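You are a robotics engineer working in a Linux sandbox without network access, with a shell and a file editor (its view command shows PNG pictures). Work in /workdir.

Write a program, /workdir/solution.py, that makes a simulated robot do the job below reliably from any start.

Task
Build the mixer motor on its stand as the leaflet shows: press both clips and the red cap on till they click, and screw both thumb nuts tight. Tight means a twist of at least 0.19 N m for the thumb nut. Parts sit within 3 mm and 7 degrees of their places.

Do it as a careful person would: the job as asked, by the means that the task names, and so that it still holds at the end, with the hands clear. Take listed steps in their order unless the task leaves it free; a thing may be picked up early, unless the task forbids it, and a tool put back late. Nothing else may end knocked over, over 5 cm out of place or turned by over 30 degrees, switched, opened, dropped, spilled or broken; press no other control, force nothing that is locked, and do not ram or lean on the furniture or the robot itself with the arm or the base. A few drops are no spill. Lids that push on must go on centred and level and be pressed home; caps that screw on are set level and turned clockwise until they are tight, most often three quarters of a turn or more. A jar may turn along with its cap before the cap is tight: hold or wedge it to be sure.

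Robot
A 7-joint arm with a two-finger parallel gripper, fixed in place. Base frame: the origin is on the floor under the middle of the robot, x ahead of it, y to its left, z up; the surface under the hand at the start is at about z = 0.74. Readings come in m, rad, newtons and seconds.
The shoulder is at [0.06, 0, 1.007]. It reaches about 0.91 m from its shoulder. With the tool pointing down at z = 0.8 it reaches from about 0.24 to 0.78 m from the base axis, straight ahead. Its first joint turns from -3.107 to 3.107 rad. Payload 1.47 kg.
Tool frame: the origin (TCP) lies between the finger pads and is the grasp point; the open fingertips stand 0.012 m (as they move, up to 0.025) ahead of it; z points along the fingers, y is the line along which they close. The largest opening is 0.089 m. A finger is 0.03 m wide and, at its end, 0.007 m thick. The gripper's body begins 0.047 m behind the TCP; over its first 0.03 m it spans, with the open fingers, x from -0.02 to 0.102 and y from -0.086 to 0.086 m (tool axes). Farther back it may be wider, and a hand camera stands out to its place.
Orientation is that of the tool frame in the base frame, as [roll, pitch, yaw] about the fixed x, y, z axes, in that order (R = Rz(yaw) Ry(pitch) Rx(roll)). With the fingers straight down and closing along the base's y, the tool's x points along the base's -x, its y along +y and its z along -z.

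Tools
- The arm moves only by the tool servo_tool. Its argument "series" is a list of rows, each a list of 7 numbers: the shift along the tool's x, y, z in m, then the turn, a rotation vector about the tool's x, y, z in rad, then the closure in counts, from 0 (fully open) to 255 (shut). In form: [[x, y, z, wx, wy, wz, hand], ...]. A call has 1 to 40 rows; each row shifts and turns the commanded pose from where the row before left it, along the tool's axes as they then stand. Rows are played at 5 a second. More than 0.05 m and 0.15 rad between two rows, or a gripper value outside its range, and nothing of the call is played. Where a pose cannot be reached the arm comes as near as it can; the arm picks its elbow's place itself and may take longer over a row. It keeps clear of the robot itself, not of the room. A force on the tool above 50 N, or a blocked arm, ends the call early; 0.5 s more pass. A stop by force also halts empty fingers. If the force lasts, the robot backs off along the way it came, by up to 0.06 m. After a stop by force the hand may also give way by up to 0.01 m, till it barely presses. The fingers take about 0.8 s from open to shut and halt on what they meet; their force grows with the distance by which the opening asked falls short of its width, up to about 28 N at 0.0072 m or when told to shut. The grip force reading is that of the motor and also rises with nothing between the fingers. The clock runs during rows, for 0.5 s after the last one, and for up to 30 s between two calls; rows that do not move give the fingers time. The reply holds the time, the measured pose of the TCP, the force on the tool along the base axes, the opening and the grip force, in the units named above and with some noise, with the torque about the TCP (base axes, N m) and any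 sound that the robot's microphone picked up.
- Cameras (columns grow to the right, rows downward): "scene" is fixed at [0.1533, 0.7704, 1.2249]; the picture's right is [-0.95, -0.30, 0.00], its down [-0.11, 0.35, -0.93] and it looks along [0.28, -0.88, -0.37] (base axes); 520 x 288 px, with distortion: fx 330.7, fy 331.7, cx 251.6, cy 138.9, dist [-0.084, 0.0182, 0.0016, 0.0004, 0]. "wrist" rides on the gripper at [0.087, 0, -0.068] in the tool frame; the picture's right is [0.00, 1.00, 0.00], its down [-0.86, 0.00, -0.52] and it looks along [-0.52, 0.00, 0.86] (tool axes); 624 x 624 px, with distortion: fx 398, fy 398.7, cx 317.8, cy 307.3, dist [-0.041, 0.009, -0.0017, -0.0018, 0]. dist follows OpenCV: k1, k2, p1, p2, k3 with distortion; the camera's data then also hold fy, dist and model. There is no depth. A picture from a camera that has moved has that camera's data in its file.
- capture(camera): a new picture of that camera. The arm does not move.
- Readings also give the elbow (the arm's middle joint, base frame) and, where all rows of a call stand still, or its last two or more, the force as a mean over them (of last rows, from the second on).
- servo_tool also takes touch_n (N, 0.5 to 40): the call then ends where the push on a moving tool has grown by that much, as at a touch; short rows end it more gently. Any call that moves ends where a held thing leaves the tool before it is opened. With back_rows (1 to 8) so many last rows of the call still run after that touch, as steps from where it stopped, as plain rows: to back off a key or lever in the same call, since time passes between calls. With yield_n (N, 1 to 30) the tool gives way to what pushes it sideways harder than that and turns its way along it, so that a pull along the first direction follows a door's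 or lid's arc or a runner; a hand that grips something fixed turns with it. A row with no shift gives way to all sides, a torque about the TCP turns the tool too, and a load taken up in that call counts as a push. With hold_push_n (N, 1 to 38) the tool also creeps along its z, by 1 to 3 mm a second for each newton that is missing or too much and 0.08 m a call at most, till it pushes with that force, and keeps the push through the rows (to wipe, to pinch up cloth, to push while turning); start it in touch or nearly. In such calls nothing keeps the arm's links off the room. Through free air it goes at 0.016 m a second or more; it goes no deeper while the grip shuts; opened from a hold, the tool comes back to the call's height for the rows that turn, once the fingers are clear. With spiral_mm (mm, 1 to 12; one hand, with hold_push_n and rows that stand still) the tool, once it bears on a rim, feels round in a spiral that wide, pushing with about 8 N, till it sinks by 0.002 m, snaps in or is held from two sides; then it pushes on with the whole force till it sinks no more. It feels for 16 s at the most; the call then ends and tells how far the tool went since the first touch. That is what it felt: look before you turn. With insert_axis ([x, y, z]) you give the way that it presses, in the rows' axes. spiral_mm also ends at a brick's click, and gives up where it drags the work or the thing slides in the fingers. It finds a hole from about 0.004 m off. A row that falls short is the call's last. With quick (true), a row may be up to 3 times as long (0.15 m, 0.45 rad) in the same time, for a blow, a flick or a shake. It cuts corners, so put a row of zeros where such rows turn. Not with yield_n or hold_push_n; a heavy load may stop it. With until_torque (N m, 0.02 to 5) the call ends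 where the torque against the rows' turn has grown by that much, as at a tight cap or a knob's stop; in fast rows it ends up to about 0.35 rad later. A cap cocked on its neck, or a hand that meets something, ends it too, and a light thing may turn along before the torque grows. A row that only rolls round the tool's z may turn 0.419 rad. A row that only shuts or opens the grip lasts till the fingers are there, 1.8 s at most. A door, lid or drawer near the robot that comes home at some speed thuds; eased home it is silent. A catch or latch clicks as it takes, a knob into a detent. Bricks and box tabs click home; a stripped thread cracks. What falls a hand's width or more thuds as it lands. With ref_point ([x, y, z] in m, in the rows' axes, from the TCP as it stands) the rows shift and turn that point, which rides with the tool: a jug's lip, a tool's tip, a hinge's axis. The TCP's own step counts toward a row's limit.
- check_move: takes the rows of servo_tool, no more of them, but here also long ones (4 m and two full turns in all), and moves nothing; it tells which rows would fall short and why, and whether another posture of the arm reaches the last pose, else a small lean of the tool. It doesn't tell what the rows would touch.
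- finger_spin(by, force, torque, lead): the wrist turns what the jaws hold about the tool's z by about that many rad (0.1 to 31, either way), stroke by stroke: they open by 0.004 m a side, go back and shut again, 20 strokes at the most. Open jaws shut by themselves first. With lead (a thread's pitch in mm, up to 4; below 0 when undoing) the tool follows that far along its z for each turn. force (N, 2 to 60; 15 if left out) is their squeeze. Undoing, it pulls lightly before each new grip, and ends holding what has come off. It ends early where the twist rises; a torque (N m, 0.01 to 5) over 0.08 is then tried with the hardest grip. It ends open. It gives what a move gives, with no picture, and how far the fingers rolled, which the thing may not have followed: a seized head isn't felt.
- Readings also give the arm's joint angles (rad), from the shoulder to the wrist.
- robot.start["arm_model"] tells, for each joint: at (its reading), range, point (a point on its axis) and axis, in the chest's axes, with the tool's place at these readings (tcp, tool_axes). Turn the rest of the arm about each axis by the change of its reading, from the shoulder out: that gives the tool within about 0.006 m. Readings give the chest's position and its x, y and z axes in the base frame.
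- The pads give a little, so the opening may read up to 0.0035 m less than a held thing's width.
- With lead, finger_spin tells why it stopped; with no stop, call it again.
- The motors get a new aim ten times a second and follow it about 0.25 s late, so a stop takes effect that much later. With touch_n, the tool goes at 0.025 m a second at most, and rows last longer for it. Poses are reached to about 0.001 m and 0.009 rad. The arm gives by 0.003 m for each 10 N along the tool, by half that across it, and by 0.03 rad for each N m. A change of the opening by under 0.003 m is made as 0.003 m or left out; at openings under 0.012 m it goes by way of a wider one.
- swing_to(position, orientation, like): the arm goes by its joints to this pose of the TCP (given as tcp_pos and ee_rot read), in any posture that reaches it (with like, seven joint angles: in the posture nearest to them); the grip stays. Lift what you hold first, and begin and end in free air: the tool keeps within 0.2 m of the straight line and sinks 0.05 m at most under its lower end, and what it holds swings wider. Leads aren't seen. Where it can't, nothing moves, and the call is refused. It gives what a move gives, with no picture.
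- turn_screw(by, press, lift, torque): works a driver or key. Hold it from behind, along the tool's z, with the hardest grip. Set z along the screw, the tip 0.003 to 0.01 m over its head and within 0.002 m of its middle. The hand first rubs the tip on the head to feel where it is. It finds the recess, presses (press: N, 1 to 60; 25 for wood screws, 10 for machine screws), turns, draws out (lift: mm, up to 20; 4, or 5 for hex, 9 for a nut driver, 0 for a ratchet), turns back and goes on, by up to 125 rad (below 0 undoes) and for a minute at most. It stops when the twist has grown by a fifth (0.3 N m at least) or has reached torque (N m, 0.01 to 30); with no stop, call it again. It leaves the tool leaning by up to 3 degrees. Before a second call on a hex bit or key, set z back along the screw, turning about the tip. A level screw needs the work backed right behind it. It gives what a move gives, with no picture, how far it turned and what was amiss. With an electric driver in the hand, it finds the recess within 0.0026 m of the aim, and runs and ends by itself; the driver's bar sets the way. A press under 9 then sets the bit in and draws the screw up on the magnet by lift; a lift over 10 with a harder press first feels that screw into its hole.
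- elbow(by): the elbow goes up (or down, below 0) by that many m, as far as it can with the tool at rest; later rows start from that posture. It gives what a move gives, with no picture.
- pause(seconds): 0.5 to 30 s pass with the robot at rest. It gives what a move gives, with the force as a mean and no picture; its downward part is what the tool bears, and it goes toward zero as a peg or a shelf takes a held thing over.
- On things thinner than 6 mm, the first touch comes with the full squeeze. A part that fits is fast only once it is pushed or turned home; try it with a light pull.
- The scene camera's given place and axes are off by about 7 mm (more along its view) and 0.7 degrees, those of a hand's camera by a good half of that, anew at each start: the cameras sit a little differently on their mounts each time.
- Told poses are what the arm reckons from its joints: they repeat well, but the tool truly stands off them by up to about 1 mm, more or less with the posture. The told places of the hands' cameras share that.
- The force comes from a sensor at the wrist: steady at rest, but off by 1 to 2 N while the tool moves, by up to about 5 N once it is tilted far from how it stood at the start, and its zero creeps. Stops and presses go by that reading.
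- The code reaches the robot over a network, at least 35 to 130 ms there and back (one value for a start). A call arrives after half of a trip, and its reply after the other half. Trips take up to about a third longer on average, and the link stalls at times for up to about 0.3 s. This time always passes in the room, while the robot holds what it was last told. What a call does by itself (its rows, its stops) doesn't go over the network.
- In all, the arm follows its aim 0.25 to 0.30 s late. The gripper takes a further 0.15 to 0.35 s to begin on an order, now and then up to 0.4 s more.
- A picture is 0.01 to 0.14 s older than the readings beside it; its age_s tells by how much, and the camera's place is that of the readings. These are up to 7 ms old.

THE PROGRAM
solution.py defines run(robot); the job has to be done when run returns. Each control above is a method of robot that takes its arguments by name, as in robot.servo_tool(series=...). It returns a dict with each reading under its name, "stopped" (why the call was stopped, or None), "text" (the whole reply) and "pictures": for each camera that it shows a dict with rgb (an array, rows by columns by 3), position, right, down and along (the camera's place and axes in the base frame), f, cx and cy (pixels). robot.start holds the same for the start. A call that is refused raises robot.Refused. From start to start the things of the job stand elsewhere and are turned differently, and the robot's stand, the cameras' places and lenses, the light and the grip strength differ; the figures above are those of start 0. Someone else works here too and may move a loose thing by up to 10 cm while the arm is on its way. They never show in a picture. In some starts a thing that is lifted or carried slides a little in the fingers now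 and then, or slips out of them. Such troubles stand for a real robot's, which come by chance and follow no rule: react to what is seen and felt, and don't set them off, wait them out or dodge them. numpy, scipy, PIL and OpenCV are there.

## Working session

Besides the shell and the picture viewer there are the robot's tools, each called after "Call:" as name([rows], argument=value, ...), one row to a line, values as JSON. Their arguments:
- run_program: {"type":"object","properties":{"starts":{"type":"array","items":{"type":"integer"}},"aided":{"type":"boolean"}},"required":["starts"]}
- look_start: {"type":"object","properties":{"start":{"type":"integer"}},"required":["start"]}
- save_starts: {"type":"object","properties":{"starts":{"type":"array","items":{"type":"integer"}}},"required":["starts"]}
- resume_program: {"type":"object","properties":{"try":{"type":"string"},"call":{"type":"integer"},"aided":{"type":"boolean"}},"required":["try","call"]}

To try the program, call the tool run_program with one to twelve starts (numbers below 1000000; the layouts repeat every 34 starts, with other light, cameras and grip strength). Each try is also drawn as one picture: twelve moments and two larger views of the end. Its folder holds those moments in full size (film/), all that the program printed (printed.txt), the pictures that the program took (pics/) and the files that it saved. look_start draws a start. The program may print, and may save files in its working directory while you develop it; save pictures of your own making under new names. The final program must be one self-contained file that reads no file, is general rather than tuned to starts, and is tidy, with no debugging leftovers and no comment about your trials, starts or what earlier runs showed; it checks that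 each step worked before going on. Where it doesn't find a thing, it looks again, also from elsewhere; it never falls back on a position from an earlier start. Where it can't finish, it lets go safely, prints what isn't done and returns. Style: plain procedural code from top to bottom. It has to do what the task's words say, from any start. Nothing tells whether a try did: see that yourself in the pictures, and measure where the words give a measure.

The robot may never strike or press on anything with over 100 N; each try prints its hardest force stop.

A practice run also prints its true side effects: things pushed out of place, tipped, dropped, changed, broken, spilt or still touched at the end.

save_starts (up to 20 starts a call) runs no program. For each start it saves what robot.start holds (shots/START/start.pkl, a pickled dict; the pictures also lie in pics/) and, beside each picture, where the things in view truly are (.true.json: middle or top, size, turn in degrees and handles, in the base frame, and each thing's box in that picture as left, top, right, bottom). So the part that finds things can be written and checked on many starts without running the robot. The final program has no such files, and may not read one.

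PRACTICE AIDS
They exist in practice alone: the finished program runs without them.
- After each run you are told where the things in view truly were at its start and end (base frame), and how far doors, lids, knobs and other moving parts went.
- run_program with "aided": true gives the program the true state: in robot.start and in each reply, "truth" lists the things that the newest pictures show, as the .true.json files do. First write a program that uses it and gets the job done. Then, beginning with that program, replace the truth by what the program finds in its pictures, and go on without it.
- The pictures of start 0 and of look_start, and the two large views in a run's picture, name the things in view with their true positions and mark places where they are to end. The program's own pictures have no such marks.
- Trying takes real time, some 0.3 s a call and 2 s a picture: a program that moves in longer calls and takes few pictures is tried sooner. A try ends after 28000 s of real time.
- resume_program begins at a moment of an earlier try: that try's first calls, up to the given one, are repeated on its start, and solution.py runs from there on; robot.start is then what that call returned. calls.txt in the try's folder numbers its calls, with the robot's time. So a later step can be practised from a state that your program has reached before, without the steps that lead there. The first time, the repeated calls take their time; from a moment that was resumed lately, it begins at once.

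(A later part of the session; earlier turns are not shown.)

```bash
cd /workdir && cat src/60_plan.py
```

```text
# ---------------------------------------------------------------- planning how to take a part and set it down

LEANS = (0, 10, -10, 20, -20, 25, -25, 30, -30, 35, -35, 40, -40, 45, 50, 55, 60)
# Where the middle of a grip may lie on the pad, counted from the middle of the fingertip.
PAD_PLACES = np.array([(x, 0, -depth) for x in np.arange(-15, 15.1, 1.5)
                       for depth in (-11, -9, -7, -5.5, *np.arange(-4, 7, 0.7), 8, 10, 13, 16)], np.float32)
OFF_AXIS = (PAD_PLACES[:, 0] != 0) | (PAD_PLACES[:, 2] < -4.5)
FACE_PLACES = np.array(list(itertools.product(np.linspace(-1, 1, 7), np.linspace(-1, 1, 15))))
SIDEWAYS = np.arange(-22, 23, 2.0)
TIP_ROOM = 0.6
EASY, HARD = 19, 30
BOUNCE_COST = 0.38
MARGIN_COSTS = np.array([2.5, 1.5, 1.5])


def squared(kind, T):
    """The same pose, with a round part spun so that its y axis is level."""
    tilt = between(Z, T[:3, 2])
    if not kind.round:
        return T
    if 2 < tilt < 178:
        return frame(T[:3, 3], rot(Z, heading(T[:3, 2])) @ rot(Y, tilt))
    R = rot(Y, 180 * (tilt > 90))
    return frame(T[:3, 3], turn_onto(R[:, 2], T[:3, 2]) @ R)


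def site(job, part, T, fall=0.0, ground=None, steady=True):
    """A place where a part lies or is to lie. fall is how far above it the part may be let go."""
    bare = ground or obstacles(job, [part])
    return Record(pose=squared(part.kind, T), fall=fall, steady=steady, seat=None, rooms={}, postures={}, picks=None,
                  bare=bare, full=obstacles(job, extra=[(part.kind.model.solids, T)], over=bare))


def lean_of(R):
    return between(R[:3, 2], -Z)


def hand_room(where, T, width, gap, offsets):
    """For the tool at T plus each offset: its height over all that is below it, and the same with three wider margins."""
    level = unit(np.cross(T[:3, 1], Z))
    shifts = (SIDEWAYS[:, None, None] * level).astype(np.float32)

    def near(points):
        P = apply(T, points).astype(np.float32)
        return P[height_over(where.full(35), P[:, None]) < 30]

    def least(P, ground):
        heights = height_over(ground, P + shifts) if len(P) else np.full(len(shifts), 30.0)
        return np.interp(offsets @ level, SIDEWAYS, heights) + offsets[..., 2]

    shut, opened, rest = map(near, (hand_points(round(width))[0], *hand_points(round(width + 2 * gap))))
    room = np.min([least(shut, where.bare(1)) - TIP_ROOM, least(opened, where.full(1)) - TIP_ROOM,
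                   least(rest, where.full(3)) - 3], 0)
    return room, np.array([least(opened[::2], where.bare(2)), least(opened[::2], where.bare(4)), least(rest[::2], where.bare(8)) - 8])


def room_at(where, R, centre, width, gap):
    """The TCP and the hand's room for each place on the pad that a grip's middle may take."""
    key = (R * 200).round().astype(int).tobytes(), centre.round().astype(int).tobytes(), width, gap
    if key not in where.rooms:
        T, offsets = frame(centre - tip_ahead(width) * R[:, 2], R), -PAD_PLACES @ R.T
        where.rooms[key] = T[:3, 3] + offsets, *hand_room(where, T, width, gap, offsets)
    return where.rooms[key]


def posture_cost(job, where, T):
    """What speaks against the arm's posture at T: infinite unless it can work there and straight above."""
    key = (T[:3, :3] * 200).round().astype(int).tobytes(), (T[:3, 3] / 15).round().astype(int).tobytes()
    if key not in where.postures:
        joints = posture(job, T)
        good = (joints is not None and arm_room(job, where.full, joints) > 0
                and posture(job, shifted(T, 70 * Z), joints) is not None)
        where.postures[key] = 5 * abs(joints[2]) + 8 * max(0.3 - abs(joints[5]), 0) if good else np.inf
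    return where.postures[key]


def rough_grips(kind, T):
    """Grips right across a small part at T in any direction; they serve to fetch it out of a corner."""
    up, skin, found = T[2, :3], kind.skin - kind.middle, []
    for angle in range(0, 180, 15) if kind.radius < 20 else ():
        axes = turn_onto(Z, up) @ rot(Z, angle)
        low, high = (skin @ axes).min(0), (skin @ axes).max(0)
        width, beside, height = (high - low).round(1).tolist()
        centre = kind.middle + axes @ (low + high) / 2 + (height / 2 - 2.5) * up
        found.append(grip(centre, axes[:, 0], width, (beside / 7, 0), 8 + width / 10, up, True))
    return found


def pinches(kind, T, failed=()):
    """The ways to set the hand to a part at T with the line of closing level: the plainest first, such that failed last."""
    found = []
    for grip_ in kind.grips + rough_grips(kind, T):
        lines = [grip_.across, -grip_.across] if grip_.across is not None else [rot(Z, a) @ X for a in range(0, 360, 15)]
        for line in lines:
            y = T[:3, :3] @ line
            if abs(y[2]) < 0.2:
                z = unit(y * y[2] - Z)
                sag = 0.25 * np.linalg.norm(T[:2, :3] @ (grip_.centre - kind.middle)) * (kind is ARMATURE)
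                found += [Record(grip=grip_, line=line, R=np.c_[np.cross(y, z), y, z] @ rot(Y, lean), costs=None,
                                 cost=grip_.cost + (lean / 22) ** 2 + 8 * abs(y[2]) + sag) for lean in LEANS]
    for pinch, pick in itertools.product(found, failed):
        pinch.cost += 7 * (angle_of(pick[:3, :3].T @ pinch.R) < 12)
    return sorted(found, key=lambda pinch: pinch.cost)


def pinch_costs(job, kind, start, pinch):
    """For each place on the pad, what speaks against taking the part so: infinite where it can't be done."""
    if pinch.costs is None:
        grip_, T = pinch.grip, start.pose
        to_tool, centre = pinch.R.T @ T[:3, :3], apply(T, grip_.centre)
        costs, pinch.gaps = np.full(len(PAD_PLACES), np.inf), np.zeros(len(PAD_PLACES))
        for gap, extra in [(6, 0), (3, 1.5)] + [(11, 1)] * int(grip_.width == 59 and tilt_of(kind, T) > 45):
            pinch.origins, pinch.room, ample = room_at(start, pinch.R, centre, grip_.width, gap)
            now = np.where(pinch.room > 0, extra + MARGIN_COSTS @ (ample < 0), np.inf)
            pinch.gaps[now < costs] = gap
            costs = np.minimum(costs, now)
        places = PAD_PLACES[costs < np.inf]
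        spans = np.array([np.cross(grip_.up, pinch.line), grip_.up]) * np.array(grip_.reach)[:, None]
        face = FACE_PLACES @ spans @ to_tool.T + places[:, None]
        inward = np.minimum(14.5 - np.abs(face[..., 0]), -1.5 - face[..., 2])
        bite = inward.min(1) if grip_.rough else inward.max(1)
        held_at = np.sum(face * (inward > 0)[..., None], 1) / np.maximum(np.sum(inward > 0, 1), 1)[:, None]
        lever = np.linalg.norm(np.cross(held_at - places - (kind.middle - grip_.centre) @ to_tool.T, to_tool[:, 2]), axis=1)
        skin = (kind.skin - grip_.centre) @ to_tool.T
        skin = skin[np.abs(skin[:, 1]) > grip_.width / 2 + 1.2]
        good = bite > 1.4
        if len(skin):
            skin = skin[::len(skin) // 300 + 1] + (places[good] + tip_ahead(grip_.width) * Z)[:, None]
            good[good] = distance_to(fingers(grip_.width), skin).min(1) > 1.5
        costs[costs < np.inf] += np.where(good, 12 / np.clip(bite, 1, 12) + 0.04 * np.abs(places[:, 0]) + 0.01 * lever, np.inf)
        if costs.min() < np.inf:
            costs += posture_cost(job, start, frame(pinch.origins[costs.argmin()], pinch.R))
        pinch.costs = costs
    return pinch.costs


def alike_poses(kind, T):
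    """All poses in which a part counts as being at T."""
    spins = [frame(R=rot(Z, a)) for a in range(0, 360, 15)] if kind.round else [np.eye(4)]
    return [T @ S @ spin for S in kind.same for spin in spins]


def best_move(job, kind, start, goal, limit=HARD):
    """The best way to take a part at one site and set it down at another, or None."""
    start.picks = start.picks or pinches(kind, start.pose)
    ends, best = np.array(alike_poses(kind, goal.pose)), None
    screwed, level = kind is NUT and goal.seat is not None, ends[:, 2, :3] @ start.pose[2, :3] > 0.7
    for pinch in start.picks:
        if pinch.cost + 1 > limit:
            break
        if pinch.grip.rough and goal.seat:
            continue
        turn = angle_of(job.aim[:3, :3].T @ pinch.R) / 150
        turned = ends[:, :3, :3] @ start.pose[:3, :3].T @ pinch.R
        leans = np.degrees(np.arccos(np.clip(-turned[:, 2, 2], -1, 1)))
        plain = pinch.cost + turn + (leans / 22) ** 2 + (3 - np.einsum("nij,ij->n", turned, pinch.R)) / 6
        for i in np.argsort(plain):
            if leans[i] > (1 if screwed else 66) or abs(turned[i, 2, 1]) > 0.3 or plain[i] + 1 > limit or pinch.grip.rough and not level[i]:
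                continue
            if plain[i] + pinch_costs(job, kind, start, pinch).min() > limit:
                break
            origins, room, ample = room_at(goal, turned[i], apply(ends[i], pinch.grip.centre), pinch.grip.width, 3)
            lift = np.maximum(-room, 0)
            costs = plain[i] + pinch.costs + lift * (5 / (goal.fall + 2) + BOUNCE_COST * (kind is BEARING)) + MARGIN_COSTS @ (ample + lift < 0)
            costs[(lift > goal.fall) | screwed & OFF_AXIS] = np.inf
            j = costs.argmin()
            if costs[j] < limit:
                costs[j] += posture_cost(job, goal, frame(origins[j] + lift[j] * Z, turned[i]))
            if costs[j] < limit:
                limit = costs[j]
                best = Record(cost=costs[j], taking=pinch.cost + pinch.costs[j], start=start, goal=goal, end=ends[i],
                              grip=pinch.grip, gap=pinch.gaps[j], pick=frame(pinch.origins[j], pinch.R),
                              lift=lift[j], place=frame(origins[j] + lift[j] * Z, turned[i]))
    return best


def free_spots(job, part, ground, count=4):
    """Level places with room round them, within easy reach and away from the stand and the bench's edges."""
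    x, y = np.meshgrid(np.arange(MAT_LOW[0] + 50, MAT_HIGH[0] - 50, 8), np.arange(MAT_LOW[1] + 45, 120, 8))
    i, j = (x - MAP_LOW[0]).astype(int), (y - MAP_LOW[1]).astype(int)
    level, reach, ground = job.floor[i, j], int(part.kind.radius + 8), obstacles(job, extra=job.keep_clear, over=ground)
    flat = (ground(reach)[i, j] < level + 0.5) & (-widened(-job.floor, reach)[i, j] > level - 0.5) & (level < 13)
    shoulder = shoulder_place(job)
    worth = np.minimum(np.minimum(y - MAT_LOW[1], MAT_HIGH[0] - np.abs(x)), 160) / 20 - 3 * (np.hypot(x, y) < 140)
    worth -= np.abs(np.hypot(x - shoulder[0], y - shoulder[1]) - 500) / 100 + 0.5 * (level > 1) + 1.5 * (x * part.pose[0, 3] < 0)
    for margin, height in ((reach + 15, 10), (reach + 35, 10), (80, 20), (120, 40), (170, 60)):
        worth += ground(margin)[i, j] < height
    spots = []
    for place in np.dstack([x, y, level])[flat][np.argsort(-worth[flat])]:
        if len(spots) < count and all(np.linalg.norm(place - other) > 70 for other in spots):
            spots.append(place)
    return spots


def tilt_of(kind, T):
    """How far a part at T is from standing as it does in the motor."""
    return min(between((T @ S)[:3, 2], Z) for S in kind.same)


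def rest_sites(job, part, T, spots, ground, upright_only=False):
    """Places to set a part down on the way, those that leave it nearest to upright first.

    A part that sits askew on the motor may also be set down as it is, to settle by itself.
    """
    kind = part.kind
    rests = [(turn_onto(up, Z), steady) for ups, steady in ((kind.rests, True), (kind.poised, False)) for up in ups]
    for R, steady in sorted(rests, key=lambda rest: round(tilt_of(kind, frame(R=rest[0]))))[kind is ARMATURE:1 if upright_only else None]:
        if tilt_of(kind, frame(R=R)) < tilt_of(kind, T) + (30 if steady else -60):
            yaws = (0,) if kind.round and abs(R[2, 2]) > 0.99 else (0, 90, 180, 270, 45, 135, 225, 315)
            for spot in spots:
                poses = []
                for yaw in yaws:
                    pose = laid(job, kind, rot(Z, heading(shoulder_way(job, spot)) + yaw) @ R, spot)
                    if all(difference(kind, pose, other)[1] > 5 for other in poses):
                        poses.append(pose)
                        yield site(job, part, pose, 5.0, ground, steady)
    if on_motor(kind, T):
        yield from (site(job, part, laid(job, kind, T[:3, :3], spot), 5.0, ground, False) for spot in spots)


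def seat_site(job, part, seat, ground):
    goal = site(job, part, seat.pose, seat.fall, ground)
    goal.seat = seat
    return goal


def leads_on(job, part, rest, goal, spots):
    """Tells whether a part can be brought from a resting place to the goal, or at least be stood up."""
    return best_move(job, part.kind, rest, goal, EASY) or tilt_of(part.kind, rest.pose) > 5 and any(
        best_move(job, part.kind, rest, later) for later in rest_sites(job, part, rest.pose, spots, rest.bare, True))


def next_move(job, part, seat, ground=None):
    """Straight to the seat if that is easy; else, or with no seat, to a resting place from which the way is open."""
    kind, ground = part.kind, ground or obstacles(job, [part])
    start = site(job, part, part.pose, ground=ground)
    start.picks = pinches(kind, start.pose, part.failed)
    goal = seat and seat_site(job, part, seat, ground)
    best = goal and best_move(job, kind, start, goal)
    if best and best.cost < EASY:
        return best
    spots, fallback = free_spots(job, part, ground), None
    for rest in rest_sites(job, part, part.pose, spots, ground):
        if best and best.cost < EASY or all(p.costs is not None and p.costs.min() == np.inf for p in start.picks):
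            break
        if best and not best.goal.seat and tilt_of(kind, rest.pose) > tilt_of(kind, best.end) + 5:
            break
        move = best_move(job, kind, start, rest, best.cost - 1 if best else HARD)
        if move and (not goal or not rest.steady or leads_on(job, part, rest, goal, spots[:2])):
            best = move
        elif move and not fallback and tilt_of(kind, rest.pose) < tilt_of(kind, part.pose) - 30:
            fallback = move
    return best or fallback


def loose_parts(job, near=np.zeros(3)):
    """The parts that lie at known places and are still to be fitted, the nearest first."""
    parts = [part for part in job.parts if not part.fitted and part.pose is not None]
    return sorted(parts, key=lambda part: np.linalg.norm((middle_of(part.kind, part.pose) - near)[:2]))


def move_ahead(job, part):
    """A move out of the way for a part that the growing motor would make hard to take, or None."""
    last = max(i for i, seat in enumerate(SEATS) if seat.kind is part.kind)
    done = [p for p in job.parts if p is part or all(seat.kind is not p.kind for seat in SEATS[last + 1:])]
    ground = obstacles(job, done, [(seat.kind.model.solids, seat.pose) for seat in SEATS[:last]])
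    later = next_move(job, part, SEATS[last], ground)
    if later and later.taking < 5:
        return None
    now = next_move(job, part, None)
    if now and (not later or now.taking < later.taking - 2):
        return now


def in_the_way(job, part, seat):
    """The loose parts that hinder the move which an empty bench would allow. Keeps the room for that move clear."""
    move = next_move(job, part, seat, obstacles(job, loose_parts(job)))
    if not move:
        return []
    opening = round(move.grip.width + 12)
    job.keep_clear = [(fingers(opening) + linkage(opening) + BODY, T) for T in (move.pick, move.place)]
    hand = np.vstack([apply(T, np.vstack(hand_points(opening))) for T in (move.pick, move.place)])
    return [other for other in loose_parts(job) if other is not part and other.moves < 3 and np.any(
        (np.linalg.norm((hand - middle_of(other.kind, other.pose))[:, :2], axis=1) < min(other.kind.radius, 45) + 6)
        & (hand[:, 2] < apply(other.pose, other.kind.skin)[:, 2].max() + 6))]


def choose_move(job, seat):
    """The next part to be moved, and how: one for the seat, or else one that is in the way of such."""
    wanted = sorted((part for part in loose_parts(job) if part.kind is seat.kind), key=lambda part: part.doubts // 2)
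    wanted = [part for part in wanted if difference(part.kind, part.pose, seat.pose)[0] < 16] or wanted
    for part in wanted:
        move = next_move(job, part, seat)
        if move:
            return part, move
    for part in wanted:
        for other in in_the_way(job, part, seat):
            move = next_move(job, other, None)
            if move:
                other.moves += 1
                return other, move
    job.patience -= 3
    lose(job, wanted[0], f"no way was found to take the {seat.kind.name}")
```

```bash
cd /workdir && cat src/40_arm.py src/50_look.py
```

```text
# ---------------------------------------------------------------- the arm's kinematics

def forward(job, joints):
    """The tool's pose on the bench, the Jacobian, and a point and the direction of each joint's axis."""
    arm, T = job.arm, job.from_base @ job.arm.chest
    points, axes = np.zeros((7, 3)), np.zeros((7, 3))
    for i in range(7):
        points[i], axes[i] = T[:3, :3] @ arm.points[i] + T[:3, 3], T[:3, :3] @ arm.axes[i]
        R = cv2.Rodrigues(arm.axes[i] * (joints[i] - arm.at[i]))[0]
        T = T @ frame(arm.points[i] - R @ arm.points[i], R)
    T = T @ arm.tool
    return T, np.vstack([np.cross(axes, T[:3, 3] - points).T, 250 * axes.T]), points, axes


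def posture(job, T, near=None):
    """Joint angles with the elbow up that put the tool at T, or None if it is out of comfortable reach.

    With near, they are those that the arm comes to from that posture. The elbow swings aside to spare the last joint.
    """
    based = inverse(job.from_base) @ T
    out = based[:3, 3] - 245 * based[:3, 2] - job.arm.chest[:3, 3] - job.arm.points[1]
    if np.linalg.norm(out) > 735:
        return None
    upright = turn_onto(based[:3, 2], -Z) @ based[:3, :3]
    roll = (heading(out) - heading(upright[:, 0]) + 180) % 360 - 180
    joints = np.array([np.radians(heading(out)), 0.3, 0, 1.9, 0, 0.9, np.radians(roll)] if near is None else near)
    low, high = job.arm.limits.T + [[0.12], [-0.12]]
    low[3], high[3] = 0.5, 2.9
    for _ in range(30):
        now, J, _, _ = forward(job, joints)
        error = np.r_[T[:3, 3] - now[:3, 3], 250 * cv2.Rodrigues(T[:3, :3] @ now[:3, :3].T)[0][:, 0]]
        if np.linalg.norm(error) < 0.5:
            if near is None and abs(joints[6]) > 2.8:
                return posture(job, T, joints + np.sign(joints[6]) * np.array([0.7, 0, -0.8, 0, 0.6, 0, -0.4]))
            return joints if abs(joints[6]) < max(2.95, 0 if near is None else abs(near[6]) + 0.03) else None
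        J[:, 2] = 0
        step = np.linalg.solve(J.T @ J + 100 * np.eye(7), J.T @ error)
        joints = joints + step * min(1, 0.5 / np.abs(step).max())
        if near is None and abs(joints[4]) > 1.75:
            joints[4:] = joints[4] - np.sign(joints[4]) * np.pi, -joints[5], joints[6] + np.pi
        joints[:6] = np.clip(joints, low, high)[:6]
        joints[6] = (joints[6] + np.pi) % (2 * np.pi) - np.pi if near is None else joints[6]
    return None


def shoulder_place(job):
    return apply(job.from_base @ job.arm.chest, job.arm.points[1])


def shoulder_way(job, point):
    """The level direction from the shoulder to a point."""
    return unit((point - shoulder_place(job)) * (1, 1, 0))


def forearm_points(job, joints):
    """Middles of the balls, FOREARM in radius, that enclose the wrist and the forearm."""
    T, _, points, axes = forward(job, joints)
    wrist, flange = points[5], apply(T, (0, 0, -215))
    return np.array([flange, (flange + wrist) / 2, wrist + 25 * axes[5], wrist - 25 * axes[5]]
                    + [wrist - length * axes[4] for length in (50, 100, 170, 250)])


# ---------------------------------------------------------------- the map of what stands on the bench

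MAP_LOW, MAP_SIZE = np.array([-700.0, -420.0]), (1400, 760)
FOREARM = 56


@functools.lru_cache(None)
def outer_points(solids, step):
    return skin_points(solids, step)


@functools.lru_cache(None)
def hand_points(opening):
    """Points on the fingers, and on the rest of the hand."""
    pads = skin_points(fingers(opening), 2.5)
    return pads.astype(np.float32), np.vstack([skin_points(linkage(opening), 5), outer_points(tuple(BODY), 6)]).astype(np.float32)


def add_to_map(heights, solids, T):
    P = apply(T, outer_points(tuple(solids), 1.0))
    at = np.rint(P[:, :2] - MAP_LOW).astype(int).clip(0, np.array(MAP_SIZE) - 1)
    np.maximum.at(heights, (at[:, 0], at[:, 1]), P[:, 2].astype(np.float32))


def fixture_map(job):
    """Heights, in cells of 1 mm, of the stand, the board, the leaflet, the wall and the next benches."""
    heights = np.zeros(MAP_SIZE, np.float32)
    face = [box(-210, 210, -5, 300, -1, 0), box(-210, 210, 299, 300, -65, 0)]
    for solids, T in ((STAND.solids, np.eye(4)), (BOARD.solids, job.board), (face, job.leaflet)):
        add_to_map(heights, solids, T)
    heights = cv2.morphologyEx(heights, cv2.MORPH_CLOSE, np.ones((3, 3)))
    x, y = MAP_LOW[0] + np.arange(MAP_SIZE[0]), MAP_LOW[1] + np.arange(MAP_SIZE[1])
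    heights[np.ix_(np.abs(x) > MAT_HIGH[0] + 70, y > MAT_LOW[1])] = 90
    heights[np.ix_(np.abs(x) > MAT_HIGH[0] + 70, y > 90)] = 280
    heights[:, y > MAT_HIGH[1]] = 2000
    return heights


def widened(heights, by):
    """The map with everything grown sideways."""
    if by > 12:
        coarse = widened(cv2.dilate(heights, np.ones((5, 5)))[2::5, 2::5], round(by / 5))
        return np.repeat(np.repeat(coarse, 5, 0), 5, 1)
    return cv2.dilate(heights, cv2.getStructuringElement(cv2.MORPH_ELLIPSE, (2 * by + 1, 2 * by + 1)))


def obstacles(job, without=(), extra=(), over=None):
    """A map of everything but the given parts, or another map with more on it.

    Called with a margin, the result gives the heights grown sideways by that.
    """
    heights = (over(0) if over else job.floor).copy()
    loose = [p for p in job.parts if not over and p.pose is not None and not any(p is q for q in without)]
    for solids, T in [(p.kind.model.solids, p.pose) for p in loose] + list(extra):
        add_to_map(heights, solids, T)
    return functools.lru_cache(None)(functools.partial(widened, heights))


def height_over(heights, points):
    """The least height of the points over the map (along the last axis but one)."""
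    i = (points[..., 0] - (MAP_LOW[0] - 0.5)).astype(np.int32).clip(0, MAP_SIZE[0] - 1)
    j = (points[..., 1] - (MAP_LOW[1] - 0.5)).astype(np.int32).clip(0, MAP_SIZE[1] - 1)
    return (points[..., 2] - heights[i, j]).min(-1)


def arm_room(job, ground, joints):
    return height_over(ground(FOREARM), forearm_points(job, joints)) - FOREARM


# ---------------------------------------------------------------- moving

CARRYING_STRIDE = 28
TURNING_SPOTS = [(0, -125)] + [(k * x, y) for k in SIDES for x, y in ((120, -90), (170, -30), (240, -70), (310, -10))]


def say(job, *words):  #dev
    print(f"[{getattr(job.robot, 'n', 0)} {job.time:.0f}s]", *[np.round(w, 2) if isinstance(w, (float, np.ndarray)) else w for w in words], flush=True)  #dev


def give_up(why):
    """Breaks off the present attempt."""
    raise RuntimeError(why)


def note(job, reply):
    job.reply = reply
    if "tcp_pos" in reply:
        R = Rotation.from_euler("xyz", reply["ee_rot"]).as_matrix()
        job.tool = job.from_base @ frame(np.array(reply["tcp_pos"]) * 1000, R)
        job.opening = reply["grip_width"] * 1000
        job.time = reply["time_s"]  #dev
        job.joints = np.array(reply["joint angles"])
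        job.clicked |= any(word in str(reply.get("heard")) for word in ("snap", "click"))
        if job.held and (abs(job.opening - job.width) > 2.5 or "left the tool" in str(reply["stopped"])):
            job.aim = job.tool
            give_up(f"the {job.held.kind.name} has slipped")
    return reply


def counts_for(opening):
    return int(np.clip(round(255 - opening * 2.85), 0, 255))


def rows_to(job, start, goal, stride):
    turn = rotvec(start[:3, :3].T @ goal[:3, :3])
    shift = goal[:3, 3] - start[:3, 3]
    n = int(max(np.linalg.norm(shift) / stride, np.linalg.norm(turn) / 0.14)) + 1
    return [[*((start[:3, :3] @ cv2.Rodrigues(turn * i / n)[0]).T @ shift / n / 1000).tolist(),
             *(turn / n).tolist(), job.closure] for i in range(n)]


def glide(job, *goals, stride=45.0, settle=0, **options):
    """Moves the tool through the goals on straight lines. Tells whether it got there without a stop."""
    stride = min(stride, CARRYING_STRIDE) if job.held else stride
    rows = [row for start, goal in zip((job.aim,) + goals, goals) for row in rows_to(job, start, goal, stride)]
    rows += [[0.0] * 6 + [job.closure]] * settle
    for first in range(0, len(rows), 40):
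        if note(job, job.robot.servo_tool(series=rows[first:first + 40], **options))["stopped"]:
            line = unit(goals[-1][:3, 3] - job.aim[:3, 3])
            on_line = shifted(job.aim, line * (line @ (job.tool[:3, 3] - job.aim[:3, 3])))
            near = np.linalg.norm(on_line[:3, 3] - job.tool[:3, 3]) < 2 and angle_of(inverse(on_line) @ job.tool) < 1
            job.aim = on_line if near else job.tool
            return False
    job.aim = goals[-1]
    return True


def set_fingers(job, opening):
    job.closure = counts_for(opening)
    note(job, job.robot.servo_tool(series=[[0.0] * 6 + [job.closure]]))


def bumped(job):
    """Breaks off after a stop that was not expected, and notes where to look."""
    job.lost_at.append(job.tool[:3, 3] * (1, 1, 0))
    give_up(f"a move was stopped: {job.reply['stopped']}")


def astray(job, by):
    return np.linalg.norm(job.tool[:3, 3] - job.aim[:3, 3]) > by or angle_of(inverse(job.aim) @ job.tool) > 1.5


def swing(job, T, joints):
    based = inverse(job.from_base) @ T
    try:
        reply = job.robot.swing_to(position=(based[:3, 3] / 1000).tolist(), like=joints.tolist(),
                                   orientation=Rotation.from_matrix(based[:3, :3]).as_euler("xyz").tolist())
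    except job.robot.Refused:
        way = np.linspace(job.joints, joints, 3 + int(np.abs(joints - job.joints).max() * 5))[1:-1]
        return move_to(job, *[forward(job, q)[0] for q in way], T)
    job.aim = job.tool if note(job, reply)["stopped"] else T
    if reply["stopped"]:
        bumped(job)


def load_points(job):
    """Points on the hand and on what it holds, in the tool's axes."""
    points = [p[::3] for opening in (job.opening, (255 - job.closure) / 2.85) for p in hand_points(round(opening))]
    if job.held:
        points.append(apply(job.in_hand, outer_points(tuple(job.held.kind.model.solids), 4)))
    return np.vstack(points)


def line_room(heights, points, start, end):
    """The least height of the points over the map as the tool goes straight from one pose to another near it."""
    return height_over(heights, np.linspace(apply(start, points), apply(end, points), 18)).min()


def raised(job, T, joints, z, ground, points):
    """T lifted to the height z, and drawn toward the shoulder as far as it takes to stay in reach."""
    inward = -shoulder_way(job, T[:3, 3])
    for pull in (0, 10, 20, 35, 55, 80, 120, -20, -50):
        high = shifted(T, max(z - T[2, 3], 0) * Z + pull * inward)
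        there = posture(job, high, joints)
        if there is not None and (not pull or line_room(ground(3), points, T, high) > 2):
            return high, there
    return None, None


def move_to(job, *goals, **options):
    """Glides through free air."""
    if not glide(job, *goals, **options):
        bumped(job)
    if astray(job, 1.2):
        glide(job, job.aim, settle=1)
    if astray(job, 1.7):
        say(job, "resync", job.tool[:3, 3] - job.aim[:3, 3], angle_of(inverse(job.aim) @ job.tool))  #dev
        job.aim = job.tool


def clear_height(job, T, points, within=np.inf):
    """The height from which on the tool, turned as at T, passes over any loose part that was last seen so near."""
    near = [p for p in job.parts if p.pose is None or np.linalg.norm((p.pose - T)[:2, 3]) < within]
    return max([p.kind.top for p in near if not p.fitted and p is not job.held] + [40]) + 15 - (points @ T[2, :3]).min()


def descend(job, goal, points):
    """Goes straight to a pose, gently for as far as a part that someone has moved might be in the way."""
    share = (job.aim[2, 3] + 5 - clear_height(job, goal, points)) / max(job.aim[2, 3] - goal[2, 3], 1)
    if share >= 1:
        return move_to(job, goal)
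    if share > 0.2:
        move_to(job, shifted(job.aim, share * (goal[:3, 3] - job.aim[:3, 3])))
    move_to(job, goal, touch_n=8)


def swing_ends(job, goal, last, ground, points):
    """Poses over the tool and over the goal, as low as may be, between which the arm can swing with room to spare, or None."""
    over = [clear_height(job, T, points) for T in (job.aim, goal)]
    spares = [(45, 55)] * int(np.abs(last - job.joints)[4:6].max() > 0.7) + [(22, 25), (10, 12)]
    for least, (beside, below), z in itertools.product((over, (0, 0)), spares, range(0, 480, 20)):
        high, joints = raised(job, goal, last, max(z, least[1]), ground, points)
        start, first = raised(job, job.aim, job.joints, max(z, least[0]), ground, points)
        if start is None and job.aim[2, 3] > z:
            start, first = job.aim, job.joints
        if high is not None and start is not None:
            way = np.linspace(first, joints, 6 + int(np.abs(joints - first).max() * 14))
            if all(height_over(ground(beside), apply(forward(job, q)[0], points)) > below and arm_room(job, ground, q) > 5 for q in way):
                return start, high, joints


def brought(job, T, place):
    """The pose T moved to a place, and turned as the arm turns on its way there."""
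    return frame(place, rot(Z, heading(shoulder_way(job, place)) - heading(shoulder_way(job, T[:3, 3]))) @ T[:3, :3])


def least_height(job, T, margin, ground, points):
    """How high the tool has to be, where T is, to pass over all that is below it."""
    return max(T[2, 3] - height_over(ground(margin), apply(T, points)) + min(margin, 14), clear_height(job, T, points, 230) - 10)


def kept_at(job, joints, place):
    """A posture with the same wrist joints that has the TCP at a place."""
    joints, free = joints.copy(), [0, 1, 3]
    for _ in range(5):
        T, J, _, _ = forward(job, joints)
        J = J[:3, free]
        joints[free] += np.linalg.solve(J.T @ J + 1000 * np.eye(3), J.T @ (place - T[:3, 3]))
    return joints


def turning(job, spot, ends, ground, points):
    """Poses, as low as may be, by which the hand comes round at a spot from one end's posture to the other's."""
    place = np.r_[spot, 60.0]
    for _ in range(4):
        first, last = (posture(job, brought(job, T, place), near) for T, near in ends)
        if first is None or last is None:
            break
        way = [kept_at(job, q, place) for q in np.linspace(first, last, 2 + int(np.abs(last - first).max() * 8))]
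        poses = [forward(job, q)[0] for q in way]
        short = max(least_height(job, T, 20, ground, points) - T[2, 3] for T in poses)
        if short < 3:
            return poses if all(0.5 < q[3] < 2.9 and arm_room(job, ground, q) > 5 for q in way) else []
        place[2] += short
    return []


def skimming(job, start, end, ground, points):
    """Poses from over one pose to another that keep just over all below them, at first with a narrow margin."""
    count = 1 + int(np.linalg.norm((end - start)[:2, 3]) / 24)
    poses = [brought(job, start, place) for place in np.linspace(start[:3, 3], end[:3, 3], 3 * count + 1)]
    margins = itertools.chain((4, 4, 6, 6, 10, 10, 10), itertools.repeat(20))
    heights = np.array([least_height(job, T, margin, ground, points) for T, margin in zip(poses, margins)])
    heights[[0, -1]] = np.maximum(heights[[0, -1]], (start[2, 3], end[2, 3]))
    return [shifted(poses[i], (heights[max(i - 3, 0):i + 4].max() - poses[i][2, 3]) * Z) for i in range(0, len(poses), 3)]


def can_follow(job, joints, way, ground):
    """Tells whether the arm gets along a way from a posture without a flip of the wrist, and with room to spare."""
    for T in way[1:]:
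        before, joints = joints, posture(job, T, joints)
        if joints is None or np.abs(joints - before)[4:].max() > 0.8 or arm_room(job, ground, joints) < 5:
            return False
    return True


def low_way(job, goal, last, ground, points):
    """The lowest way to carry a part: straight to a free spot, round by the joints, and straight to over the goal."""
    ways = []
    for spot in [job.aim[:2, 3], goal[:2, 3]] + TURNING_SPOTS:
        turn = turning(job, spot, ((job.aim, job.joints), (goal, last)), ground, points)
        if turn:
            ways.append((skimming(job, job.aim, turn[0], ground, points), turn, skimming(job, goal, turn[-1], ground, points)))
    for out, turn, back in sorted(ways, key=lambda legs: sum(T[2, 3] ** 2 for leg in legs for T in leg)):
        if can_follow(job, job.joints, out, ground) and can_follow(job, last, back, ground):
            return out + turn + back[::-1]


def travel(job, goal, below=None):
    """Brings the tool to a pose in free air, in a posture from which it can go on to the pose below.

    With a part it keeps low over the bench; else it goes up, across by the joints, and down.
    """
    ground, points = obstacles(job, [job.held]), load_points(job)
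    below = goal if below is None else below
    if angle_of(inverse(job.aim) @ goal) < 9 and np.linalg.norm(goal[:3, 3] - job.aim[:3, 3]) < 170:
        start, high = (shifted(T, (max(job.aim[2, 3], goal[2, 3]) - T[2, 3]) * Z) for T in (job.aim, goal))
        if all(posture(job, T, job.joints) is not None for T in (start, high, goal, below)):
            if line_room(ground(10), points, job.aim, goal) > 10:
                return descend(job, goal, points)
            if line_room(ground(6), points, start, high) > 6:
                move_to(job, start, high)
                return descend(job, goal, points)
    last = posture(job, goal, posture(job, below))
    if last is None:
        give_up("a pose is out of reach")
    way = job.held and low_way(job, goal, last, ground, points)
    if job.held: say(job, "carry", [round(T[2, 3]) for T in way[::2]] if way else None)  #dev
    if way:
        move_to(job, *way)
        return descend(job, goal, points)
    start, high, joints = swing_ends(job, goal, last, ground, points) or give_up("no free way for the arm")
    if np.linalg.norm(start[:3, 3] - job.aim[:3, 3]) > 0.1:
        move_to(job, start)
    swing(job, high, joints)
    if np.linalg.norm(goal[:3, 3] - high[:3, 3]) > 0.1:
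        descend(job, goal, points)
# ---------------------------------------------------------------- looking at the bench

def place_view(job, view):
    """Sets the camera's pose on the bench, and where the hand hides the view."""
    view.pose = job.from_base @ view.told @ job.mount_error
    view.tool = job.from_base @ view.told @ inverse(job.mount)
    view.blockers = view.hand = [(fingers(view.opening - 0.6) + linkage(view.opening) + BODY[:1], view.tool)]
    return view


def look(job):
    view = make_view(job.robot.capture(camera="wrist")["pictures"]["wrist"])
    view.opening = job.opening
    job.mounts.append(inverse(job.tool) @ job.from_base @ view.told)
    if not job.calibrated:
        job.mount = frame(np.mean(job.mounts, 0)[:3, 3], Rotation.from_matrix(np.array(job.mounts)[:, :3, :3]).mean().as_matrix())
    place_view(job, view)
    job.robot.keep(view)  #dev
    return view


def view_pose(job, target, distance, facing, lean):
    """The tool's pose that has the target in the middle of the picture.

    The camera stands off the tool toward the heading `facing`; lean swings the fingers that way.
    """
    R = rot(Z, facing + 180) @ rot(Y, lean) @ DOWN
    return frame(target - R @ (job.mount[:3, 3] + distance * job.mount[:3, 2]), R)


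def look_from(job, poses):
    """Takes a picture from the first of these poses that is free and in reach. Gives it in a list, or none."""
    ground, points = obstacles(job, [job.held]), load_points(job)
    for T in poses:
        joints = posture(job, T)
        if joints is not None and arm_room(job, ground, joints) > 10 and height_over(ground(10), apply(T, points)) > 20:
            travel(job, T)
            return [look(job)]
    return []


def look_at(job, target, distance, turns=(0,), leans=(31,)):
    outward = heading(shoulder_way(job, target))
    return look_from(job, (view_pose(job, target, distance + farther, outward + turn, lean)
                           for farther, lean, turn in itertools.product((0, 40, 90), leans, turns)))


def rebase(job, T, views):
    """Makes the pose T the origin of the bench axes."""
    back = inverse(T)
    job.from_base, job.aim, job.tool = back @ job.from_base, back @ job.aim, back @ job.tool
    for view in views:
        place_view(job, view)


def locate_stand(job):
    """Looks down on the bench from high up, ever farther to the sides, till the stand is found."""
    shoulder = shoulder_place(job) * (1, 1, 0)
    ahead = heading(job.tool[:3, 3] - shoulder)
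    glide(job, shifted(job.aim, max(390 - job.aim[2, 3], 0) * Z))
    for height, aside in itertools.product((500, 440), (0, -40, 40, -80, 80)):
        T = view_pose(job, shoulder + 500 * rot(Z, ahead + aside) @ X, height, ahead + aside, 31)
        swing(job, T, posture(job, T))
        view = look(job)
        stand, match = find_stand(view, shoulder)
        if match > 0.45:
            rebase(job, stand, [view])
            return view
    give_up("the stand was not found")


def pad_edges(job, views):
    """Where the tip and the far edge of each open pad show: their middles on the hand, pixels and normals."""
    y, z = views[0].opening / 2 + 0.4, tip_ahead(views[0].opening)
    camera = Record(**{**vars(views[0]), "pose": job.mount @ job.mount_error})
    tone, steps, found = np.mean([view.tone for view in views], (0, 3)), np.arange(-14, 14, 0.25), []
    for k, (a, b) in itertools.product(SIDES, [((10, y, z - 1.8), (-10, y, z - 1.8)), ((-14.9, y, z - 6), (-14.9, y, z - 30))]):
        P = np.linspace(a, b, 13) * (1, k, 1)
        pixels, normals = edge_pixels(camera, np.eye(4), P, k * unit(P[0] - P[1]))
        profile = sample(tone, pixels[:, None] + normals[:, None] * steps[:, None]).mean(0)
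        found.append((P[6], pixels[6] + normals[6] * steps[2 + np.argmax(profile[4:] - profile[:-4])], normals[6]))
    return camera, *map(np.array, zip(*found))


def calibrate(job, views, with_pads):
    """Finds how the wrist camera truly sits, together with the stand's place, from views of the stand."""
    seen, marks = [], STAND.points[::12]
    for view in views:
        if in_picture(view, project(view, (0, 0, 20)), 60):
            T = sweep(STAND, [frame(R=rot(Z, yaw)) for yaw in (-2, 0, 2)], [view], 4 if with_pads else 12, 1.0)[0][1]
            T, match = fit(STAND, T, [view], (5, 5, 4, 1, 1, 2), (4, 3, 2, 2))
            if match > 0.4:
                seen.append((view, project(view, apply(T, marks))))
    if len(seen) < 3:
        give_up("too few good views of the stand")
    camera, pads, pixels, normals = pad_edges(job, views)

    def misses(x):
        error, stand = nudged(np.eye(4), x[:6]), nudged(np.eye(4), np.r_[x[6:9], 0, 0, x[9]])
        camera.pose = job.mount @ error
        out = [x[:6] / (4, 4, 4, 0.5, 0.5, 0.5), [x[10]]]
        out += [((project(camera, pads) - pixels) * normals).sum(1) * with_pads] * 40
        for view, wanted in seen:
            view.pose = job.from_base @ view.told @ error
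            out.append((project(view, apply(stand, marks * (1 + x[10] / 100))) - wanted).ravel())
        return np.concatenate(out)

    x = least_squares(misses, np.zeros(11), loss="soft_l1", f_scale=0.4).x
    job.mount_error, job.calibrated = nudged(np.eye(4), x[:6]), True
    rebase(job, nudged(np.eye(4), np.r_[x[6:9], 0, 0, x[9]]), views)


def stand_views(job):
    return [view for turns, lean in (((0,), 0), ((115, 95), 5), ((-115, -95), 5))
            for view in look_at(job, 50 * Z, 250, turns, (lean, 15))]


def bench_views(job):
    """Pictures from above that cover the mat."""
    spots = [(-290, -130), (-300, 100), (-60, 0), (280, 90), (280, -130), (0, -150)]
    return [view for x, y in spots for view in look_at(job, np.array([x, y, 0.0]), 300, (0,), (22, 10, 35, 0, 45))]


def begin(robot):
    model = robot.start["arm_model"]
    chest = frame(np.array(robot.start["chest position"]) * 1000)
    arm = Record(chest=chest, at=np.array(model["at"]), limits=np.array(model["range"]),
                 points=np.array(model["point"]) * 1000, axes=unit(np.array(model["axis"])),
                 tool=frame(np.array(model["tcp"]) * 1000,
                            Rotation.from_matrix(np.array(model["tool_axes"]).T).as_matrix()))
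    job = Record(robot=robot, arm=arm, from_base=frame(-MAT_HEIGHT * Z), closure=0, held=None, parts=[], lost_at=[], keep_clear=[],
                 clicked=False, board=BOARD_NEAR, leaflet=LEAFLET_NEAR, mount_error=np.eye(4), calibrated=False)
    note(job, robot.start)
    job.aim = job.tool
    job.mount = inverse(job.tool) @ job.from_base @ make_view(robot.start["pictures"]["wrist"]).told
    job.mounts = [job.mount]
    job.floor = fixture_map(job)
    return job


def views_round(job, place, distance):
    """Two pictures of a place from different sides."""
    return [view for turns in ((25, 0, 60), (-70, -40, 100)) for view in look_at(job, place, distance, turns, (15, 25, 0, 40))]


def all_found(job):
    return all(part.pose is not None for part in job.parts)


def find_all(job, views, least):
    """Finds the parts that the views show clearly, then takes a closer look at what is in doubt."""
    doubtful = find_parts(job, views, SURE)
    if doubtful:
        for place in doubtful[:6]:
            views += views_round(job, place, 190)
        find_parts(job, views, least)


def find_fixtures(job, views):
    job.board = find_fixture(BOARD, job.board, views, 25)
    job.leaflet = find_fixture(LEAFLET_FOOT, job.leaflet, views, 75)
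    job.floor = fixture_map(job)


def search(job, kind):
    """Looks for lost parts: where one was lost, then all over the bench, then closer and from other sides."""
    set_fingers(job, 90)
    near = [view for place in job.lost_at for view in views_round(job, place, 260)]
    job.lost_at = []
    if near:
        forget_moved(job, near)
        find_all(job, near, SURE)
    if all_found(job) and not any(p.kind is kind and p.doubts > 1 for p in loose_parts(job)) or not near and not missing(job, kind):
        return
    views = bench_views(job)
    find_fixtures(job, views)
    forget_moved(job, views)
    find_all(job, views, SURE - 0.06)
    for turns, spots in (((70, 40, 0), itertools.product((-340, -170, 0, 170, 340), (-130, 30))),
                         ((-70, -40, 0), [(-320, 200), (-230, 220), (-250, -50), (-80, 30), (80, 30), (250, -50), (270, 220), (350, 200)])):
        if missing(job, kind):
            views += [view for x, y in spots for view in look_at(job, np.array([x, y, 0.0]), 230, turns, (15, 30, 0, 45))]
            find_all(job, views, LIKELY)


def missing(job, kind):
    """Tells whether no loose part of a kind has a known place."""
    return not any(p.kind is kind and not p.fitted and p.pose is not None for p in job.parts)


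def survey(job):
    """Finds the stand, the board, the leaflet and the parts. Tells that it got through."""
    views = [locate_stand(job)] + stand_views(job)
    bench = bench_views(job)
    views += bench
    for with_pads in (False, True):
        calibrate(job, views, with_pads)
    job.mat = mat_colour(bench)
    find_fixtures(job, views)
    job.parts = [Record(kind=kind, pose=None, fitted=False, doubts=0, moves=0, sure=0.0, failed=[])
                 for kind in KINDS for _ in range(kind.count)]
    find_all(job, views, SURE - 0.06)
    return True
```

```bash
cd /workdir && grep -n "on_level\|lean_of" src/*.py *.py | grep -v "^lib.py\|^solution.py" | cut -c1-170; python - <<'E'
import glob
for f in sorted(glob.glob('src/[1-4]*.py')):
    L=open(f).read().split('\n')
    for i,l in enumerate(L):
        if len(l)>130 and not l.endswith('#dev'):
            print(f,i+1); print('\n'.join(L[max(0,i-2):i+2])); print()
E
cat export.py
```

```text
src/30_vision.py:25:def on_level(view, pixels, z):
src/60_plan.py:34:def lean_of(R):
src/80_main.py:45:    say(job, "PLAN", part.kind.name, move.cost, "w", move.grip.width, "lean", round(lean_of(move.pick)), round(lean_of(move.place)), "lift", move.lift, 
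lying.py:11:        txt+=f'c{m.cost:.0f}w{m.grip.width:.0f}{"R" if m.grip.rough else ""}L{lean_of(m.pick):.0f}>{lean_of(m.place):.0f},'; p.pose=m.goal.pose if m.goal.stea
measure.py:66:        d=unit(on_level(v,[p],0)[0]-v.pose[:3,3]); M=np.eye(3)-np.outer(d,d); A+=M;b+=M@v.pose[:3,3]
offline.py:29:            if V or not done or m.cost>10 or n: txt+=f'({m.cost:.0f} w{m.grip.width:.0f} L{lean_of(m.pick):.0f}>{lean_of(m.place):.0f} lift{m.lift:.0f}'+(f'
offline2.py:8:        if V or not done or m.cost>14: out.append(f'{SH.get(p.kind.name,p.kind.name)}'+('' if done else '>rest')+f'({m.cost:.0f} w{m.grip.width:.0f}{"R" if 
t21.py:6:    print(m and (m.cost,lean_of(m.place),m.lift,m.place[:3,:3].round(2).tolist()))
t25.py:18:ok=[(round(lean_of(x.R)),round(heading(x.R[:,2])),x.grip.width,round(pinch_costs(job,BRIDGE,start,x).min(),1)) for x in P if pinch_costs(job,BRIDGE,start,x).min
t25.py:25:    if c.min()<np.inf and lean_of(x.R)>25 and x.R[:,2]@w>0.3 and x.R[2,0]>0:
t25.py:27:        print(round(lean_of(x.R)),round(heading(x.R[:,2])),x.grip.width,round(c.min(),1),round(np.linalg.norm((T[:3,3]-sh)[:2])),round(T[2,3]),q is not None and
t25.py:30:    if x.grip.width==34 and round(lean_of(x.R)) in(45,50) and x.R[:,2]@w>0.6 and x.R[2,0]>0:
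t25.py:33:        print(round(lean_of(x.R)),round(heading(x.R[:,2])),room.max().round(1),room[j].round(1),pts[k],W[k])
t43.py:9:def f(m,k): return 'None' if not m else f'{m.cost:.0f} L{lean_of(m.pick):.0f} w{m.grip.width:.0f}{"R"*m.grip.rough} d{bite(m,k):.0f}'+('s' if m.goal.seat else ''
t45.py:15:        if bad: out.append(f'{p.kind.name[:6]}{"" if m.goal.seat else ">rest"} c{m.cost:.0f} L{lean_of(m.place):.0f} BAD{bad}')
t52.py:9:            out.append(m and (round(float(m.cost),1),round(lean_of(m.pick)),round(lean_of(m.place)),round(float(m.lift),1),round(heading(m.place[:3,1]))))
t56.py:9:        out.append(m and (round(float(m.cost)),round(lean_of(m.pick)),round(lean_of(m.place)),'seat' if m.goal.seat else 'rest' if m.goal.steady else 'asis','R'*
t57.py:24:        txt=f"{SH.get(p.kind.name,p.kind.name)[:5]}{'' if m.goal.seat else '>r'} L{lean_of(m.pick):.0f}>{lean_of(m.place):.0f}({job.aim[0,3]:.0f},{job.aim[1,3]:
src/20_models.py 85
    radius = np.linalg.norm(skin - middle[:3, 3], axis=1).max()
    return Record(name=name, count=count, model=model, top=top, skin=skin, radius=radius, middle=middle[:3, 3],
                  anchor=Z * (anchor or top / 2), colours=colours.split(), stray=stray, spot=spot, grips=grips, round=round_, turns={},
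                  rests=[unit(np.array(up, float)) for up in rests], poised=[unit(np.array(up, float)) for up in poised],

src/20_models.py 132
               "blue", ("blue", 9, (9,)), [Z, -Z, X, Y],
               [grip((0, 0, 6.5), X, 17.6, (6.5, 6.5))] + [grip((k * 8, 0, 6.5), Y, 13, (0.8, 6.5), 1) for k in SIDES], flips=[Z])
CHOKE = kind_of("choke", 2, [tube(5.3, 0, 2, 16), tube(4.9, 0, 0, 18)], "copper brown dark light", ("copper brown dark light", 6.5, (10,)), [Z, X],
                [grip((0, 0, 9), None, 10.6, (0, 9)), grip((0, 0, 9), Z, 18, (3, 3), 3, Y)], True, [X])

src/20_models.py 135
                [grip((0, 0, 9), None, 10.6, (0, 9)), grip((0, 0, 9), Z, 18, (3, 3), 3, Y)], True, [X])
BRUSH = kind_of("brush", 2, [box(-3.95, 3.95, -8.4, 8.4, 0, 16)], "dark", ("dark", 8, (10,)), [Z, Y, X],
                [grip((0, 0, 8), X, 8, (8.4, 8)), grip((0, 0, 8), Y, 16.8, (4, 8), 1), grip((0, 0, 8), Z, 16, (4, 8), 3, Y)], flips=[Z, X, Y], stray=["light"])
BRUSH_ON_END = frame(BRUSH.middle, rot(X, 90)) @ frame(-BRUSH.middle)

src/30_vision.py 11
                  focal=np.array([picture["f"], picture.get("fy", picture["f"])], float),
                  centre=np.array([picture["cx"], picture["cy"]], float),
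                  tone=cv2.GaussianBlur(np.sqrt(rgb.astype(np.float32) + 12) * 20, (0, 0), 0.7), blockers=[], colours=None, fields={})


src/40_arm.py 280
        if high is not None and start is not None:
            way = np.linspace(first, joints, 6 + int(np.abs(joints - first).max() * 14))
            if all(height_over(ground(beside), apply(forward(job, q)[0], points)) > below and arm_room(job, ground, q) > 5 for q in way):
                return start, high, joints

src/45_find.py 74
    ball = centre + 0.6 * radius * np.vstack([np.eye(3), -np.eye(3)[:2], np.zeros((2, 3))])
    shown = [aimed(job, v, centre, 1.3 * radius + 8, without) for v in views if in_picture(v, project(v, centre), 12)]
    worth = [unblocked(v, ball).mean() ** 2 / np.linalg.norm(v.pose[:3, 3] - centre) * (unblocked(v, ball).mean() > 0.4) for v in shown]
    return [shown[i] for i in np.argsort(worth)[::-1][:most] if worth[i] > 0]

src/45_find.py 222
    mine = apply(T, part.kind.skin[::3])
    return all(np.linalg.norm(middle_of(part.kind, T) - middle_of(kind, other)) > 0.4 * min(kind.radius, part.kind.radius)
               and np.mean(hidden(kind.model.solids, apply(inverse(other), mine), apply(inverse(other), T[:3, 3] + 9999 * Z))) < 0.3
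               for kind, other in others)

"""export.py: writes the single-file solution.py from src/*.py"""
import glob,re,subprocess
s=''.join(open(f).read().rstrip('\n')+'\n\n\n' for f in sorted(glob.glob('/workdir/src/*.py')))
s=''.join(l for l in s.splitlines(True) if not l.rstrip().endswith('#dev'))
s=re.sub(r'\n{4,}','\n\n\n',s).rstrip('\n')+'\n'
compile(s,'solution.py','exec')
open('/workdir/solution.py','w').write(s); print(len(s.splitlines()),'lines')
```

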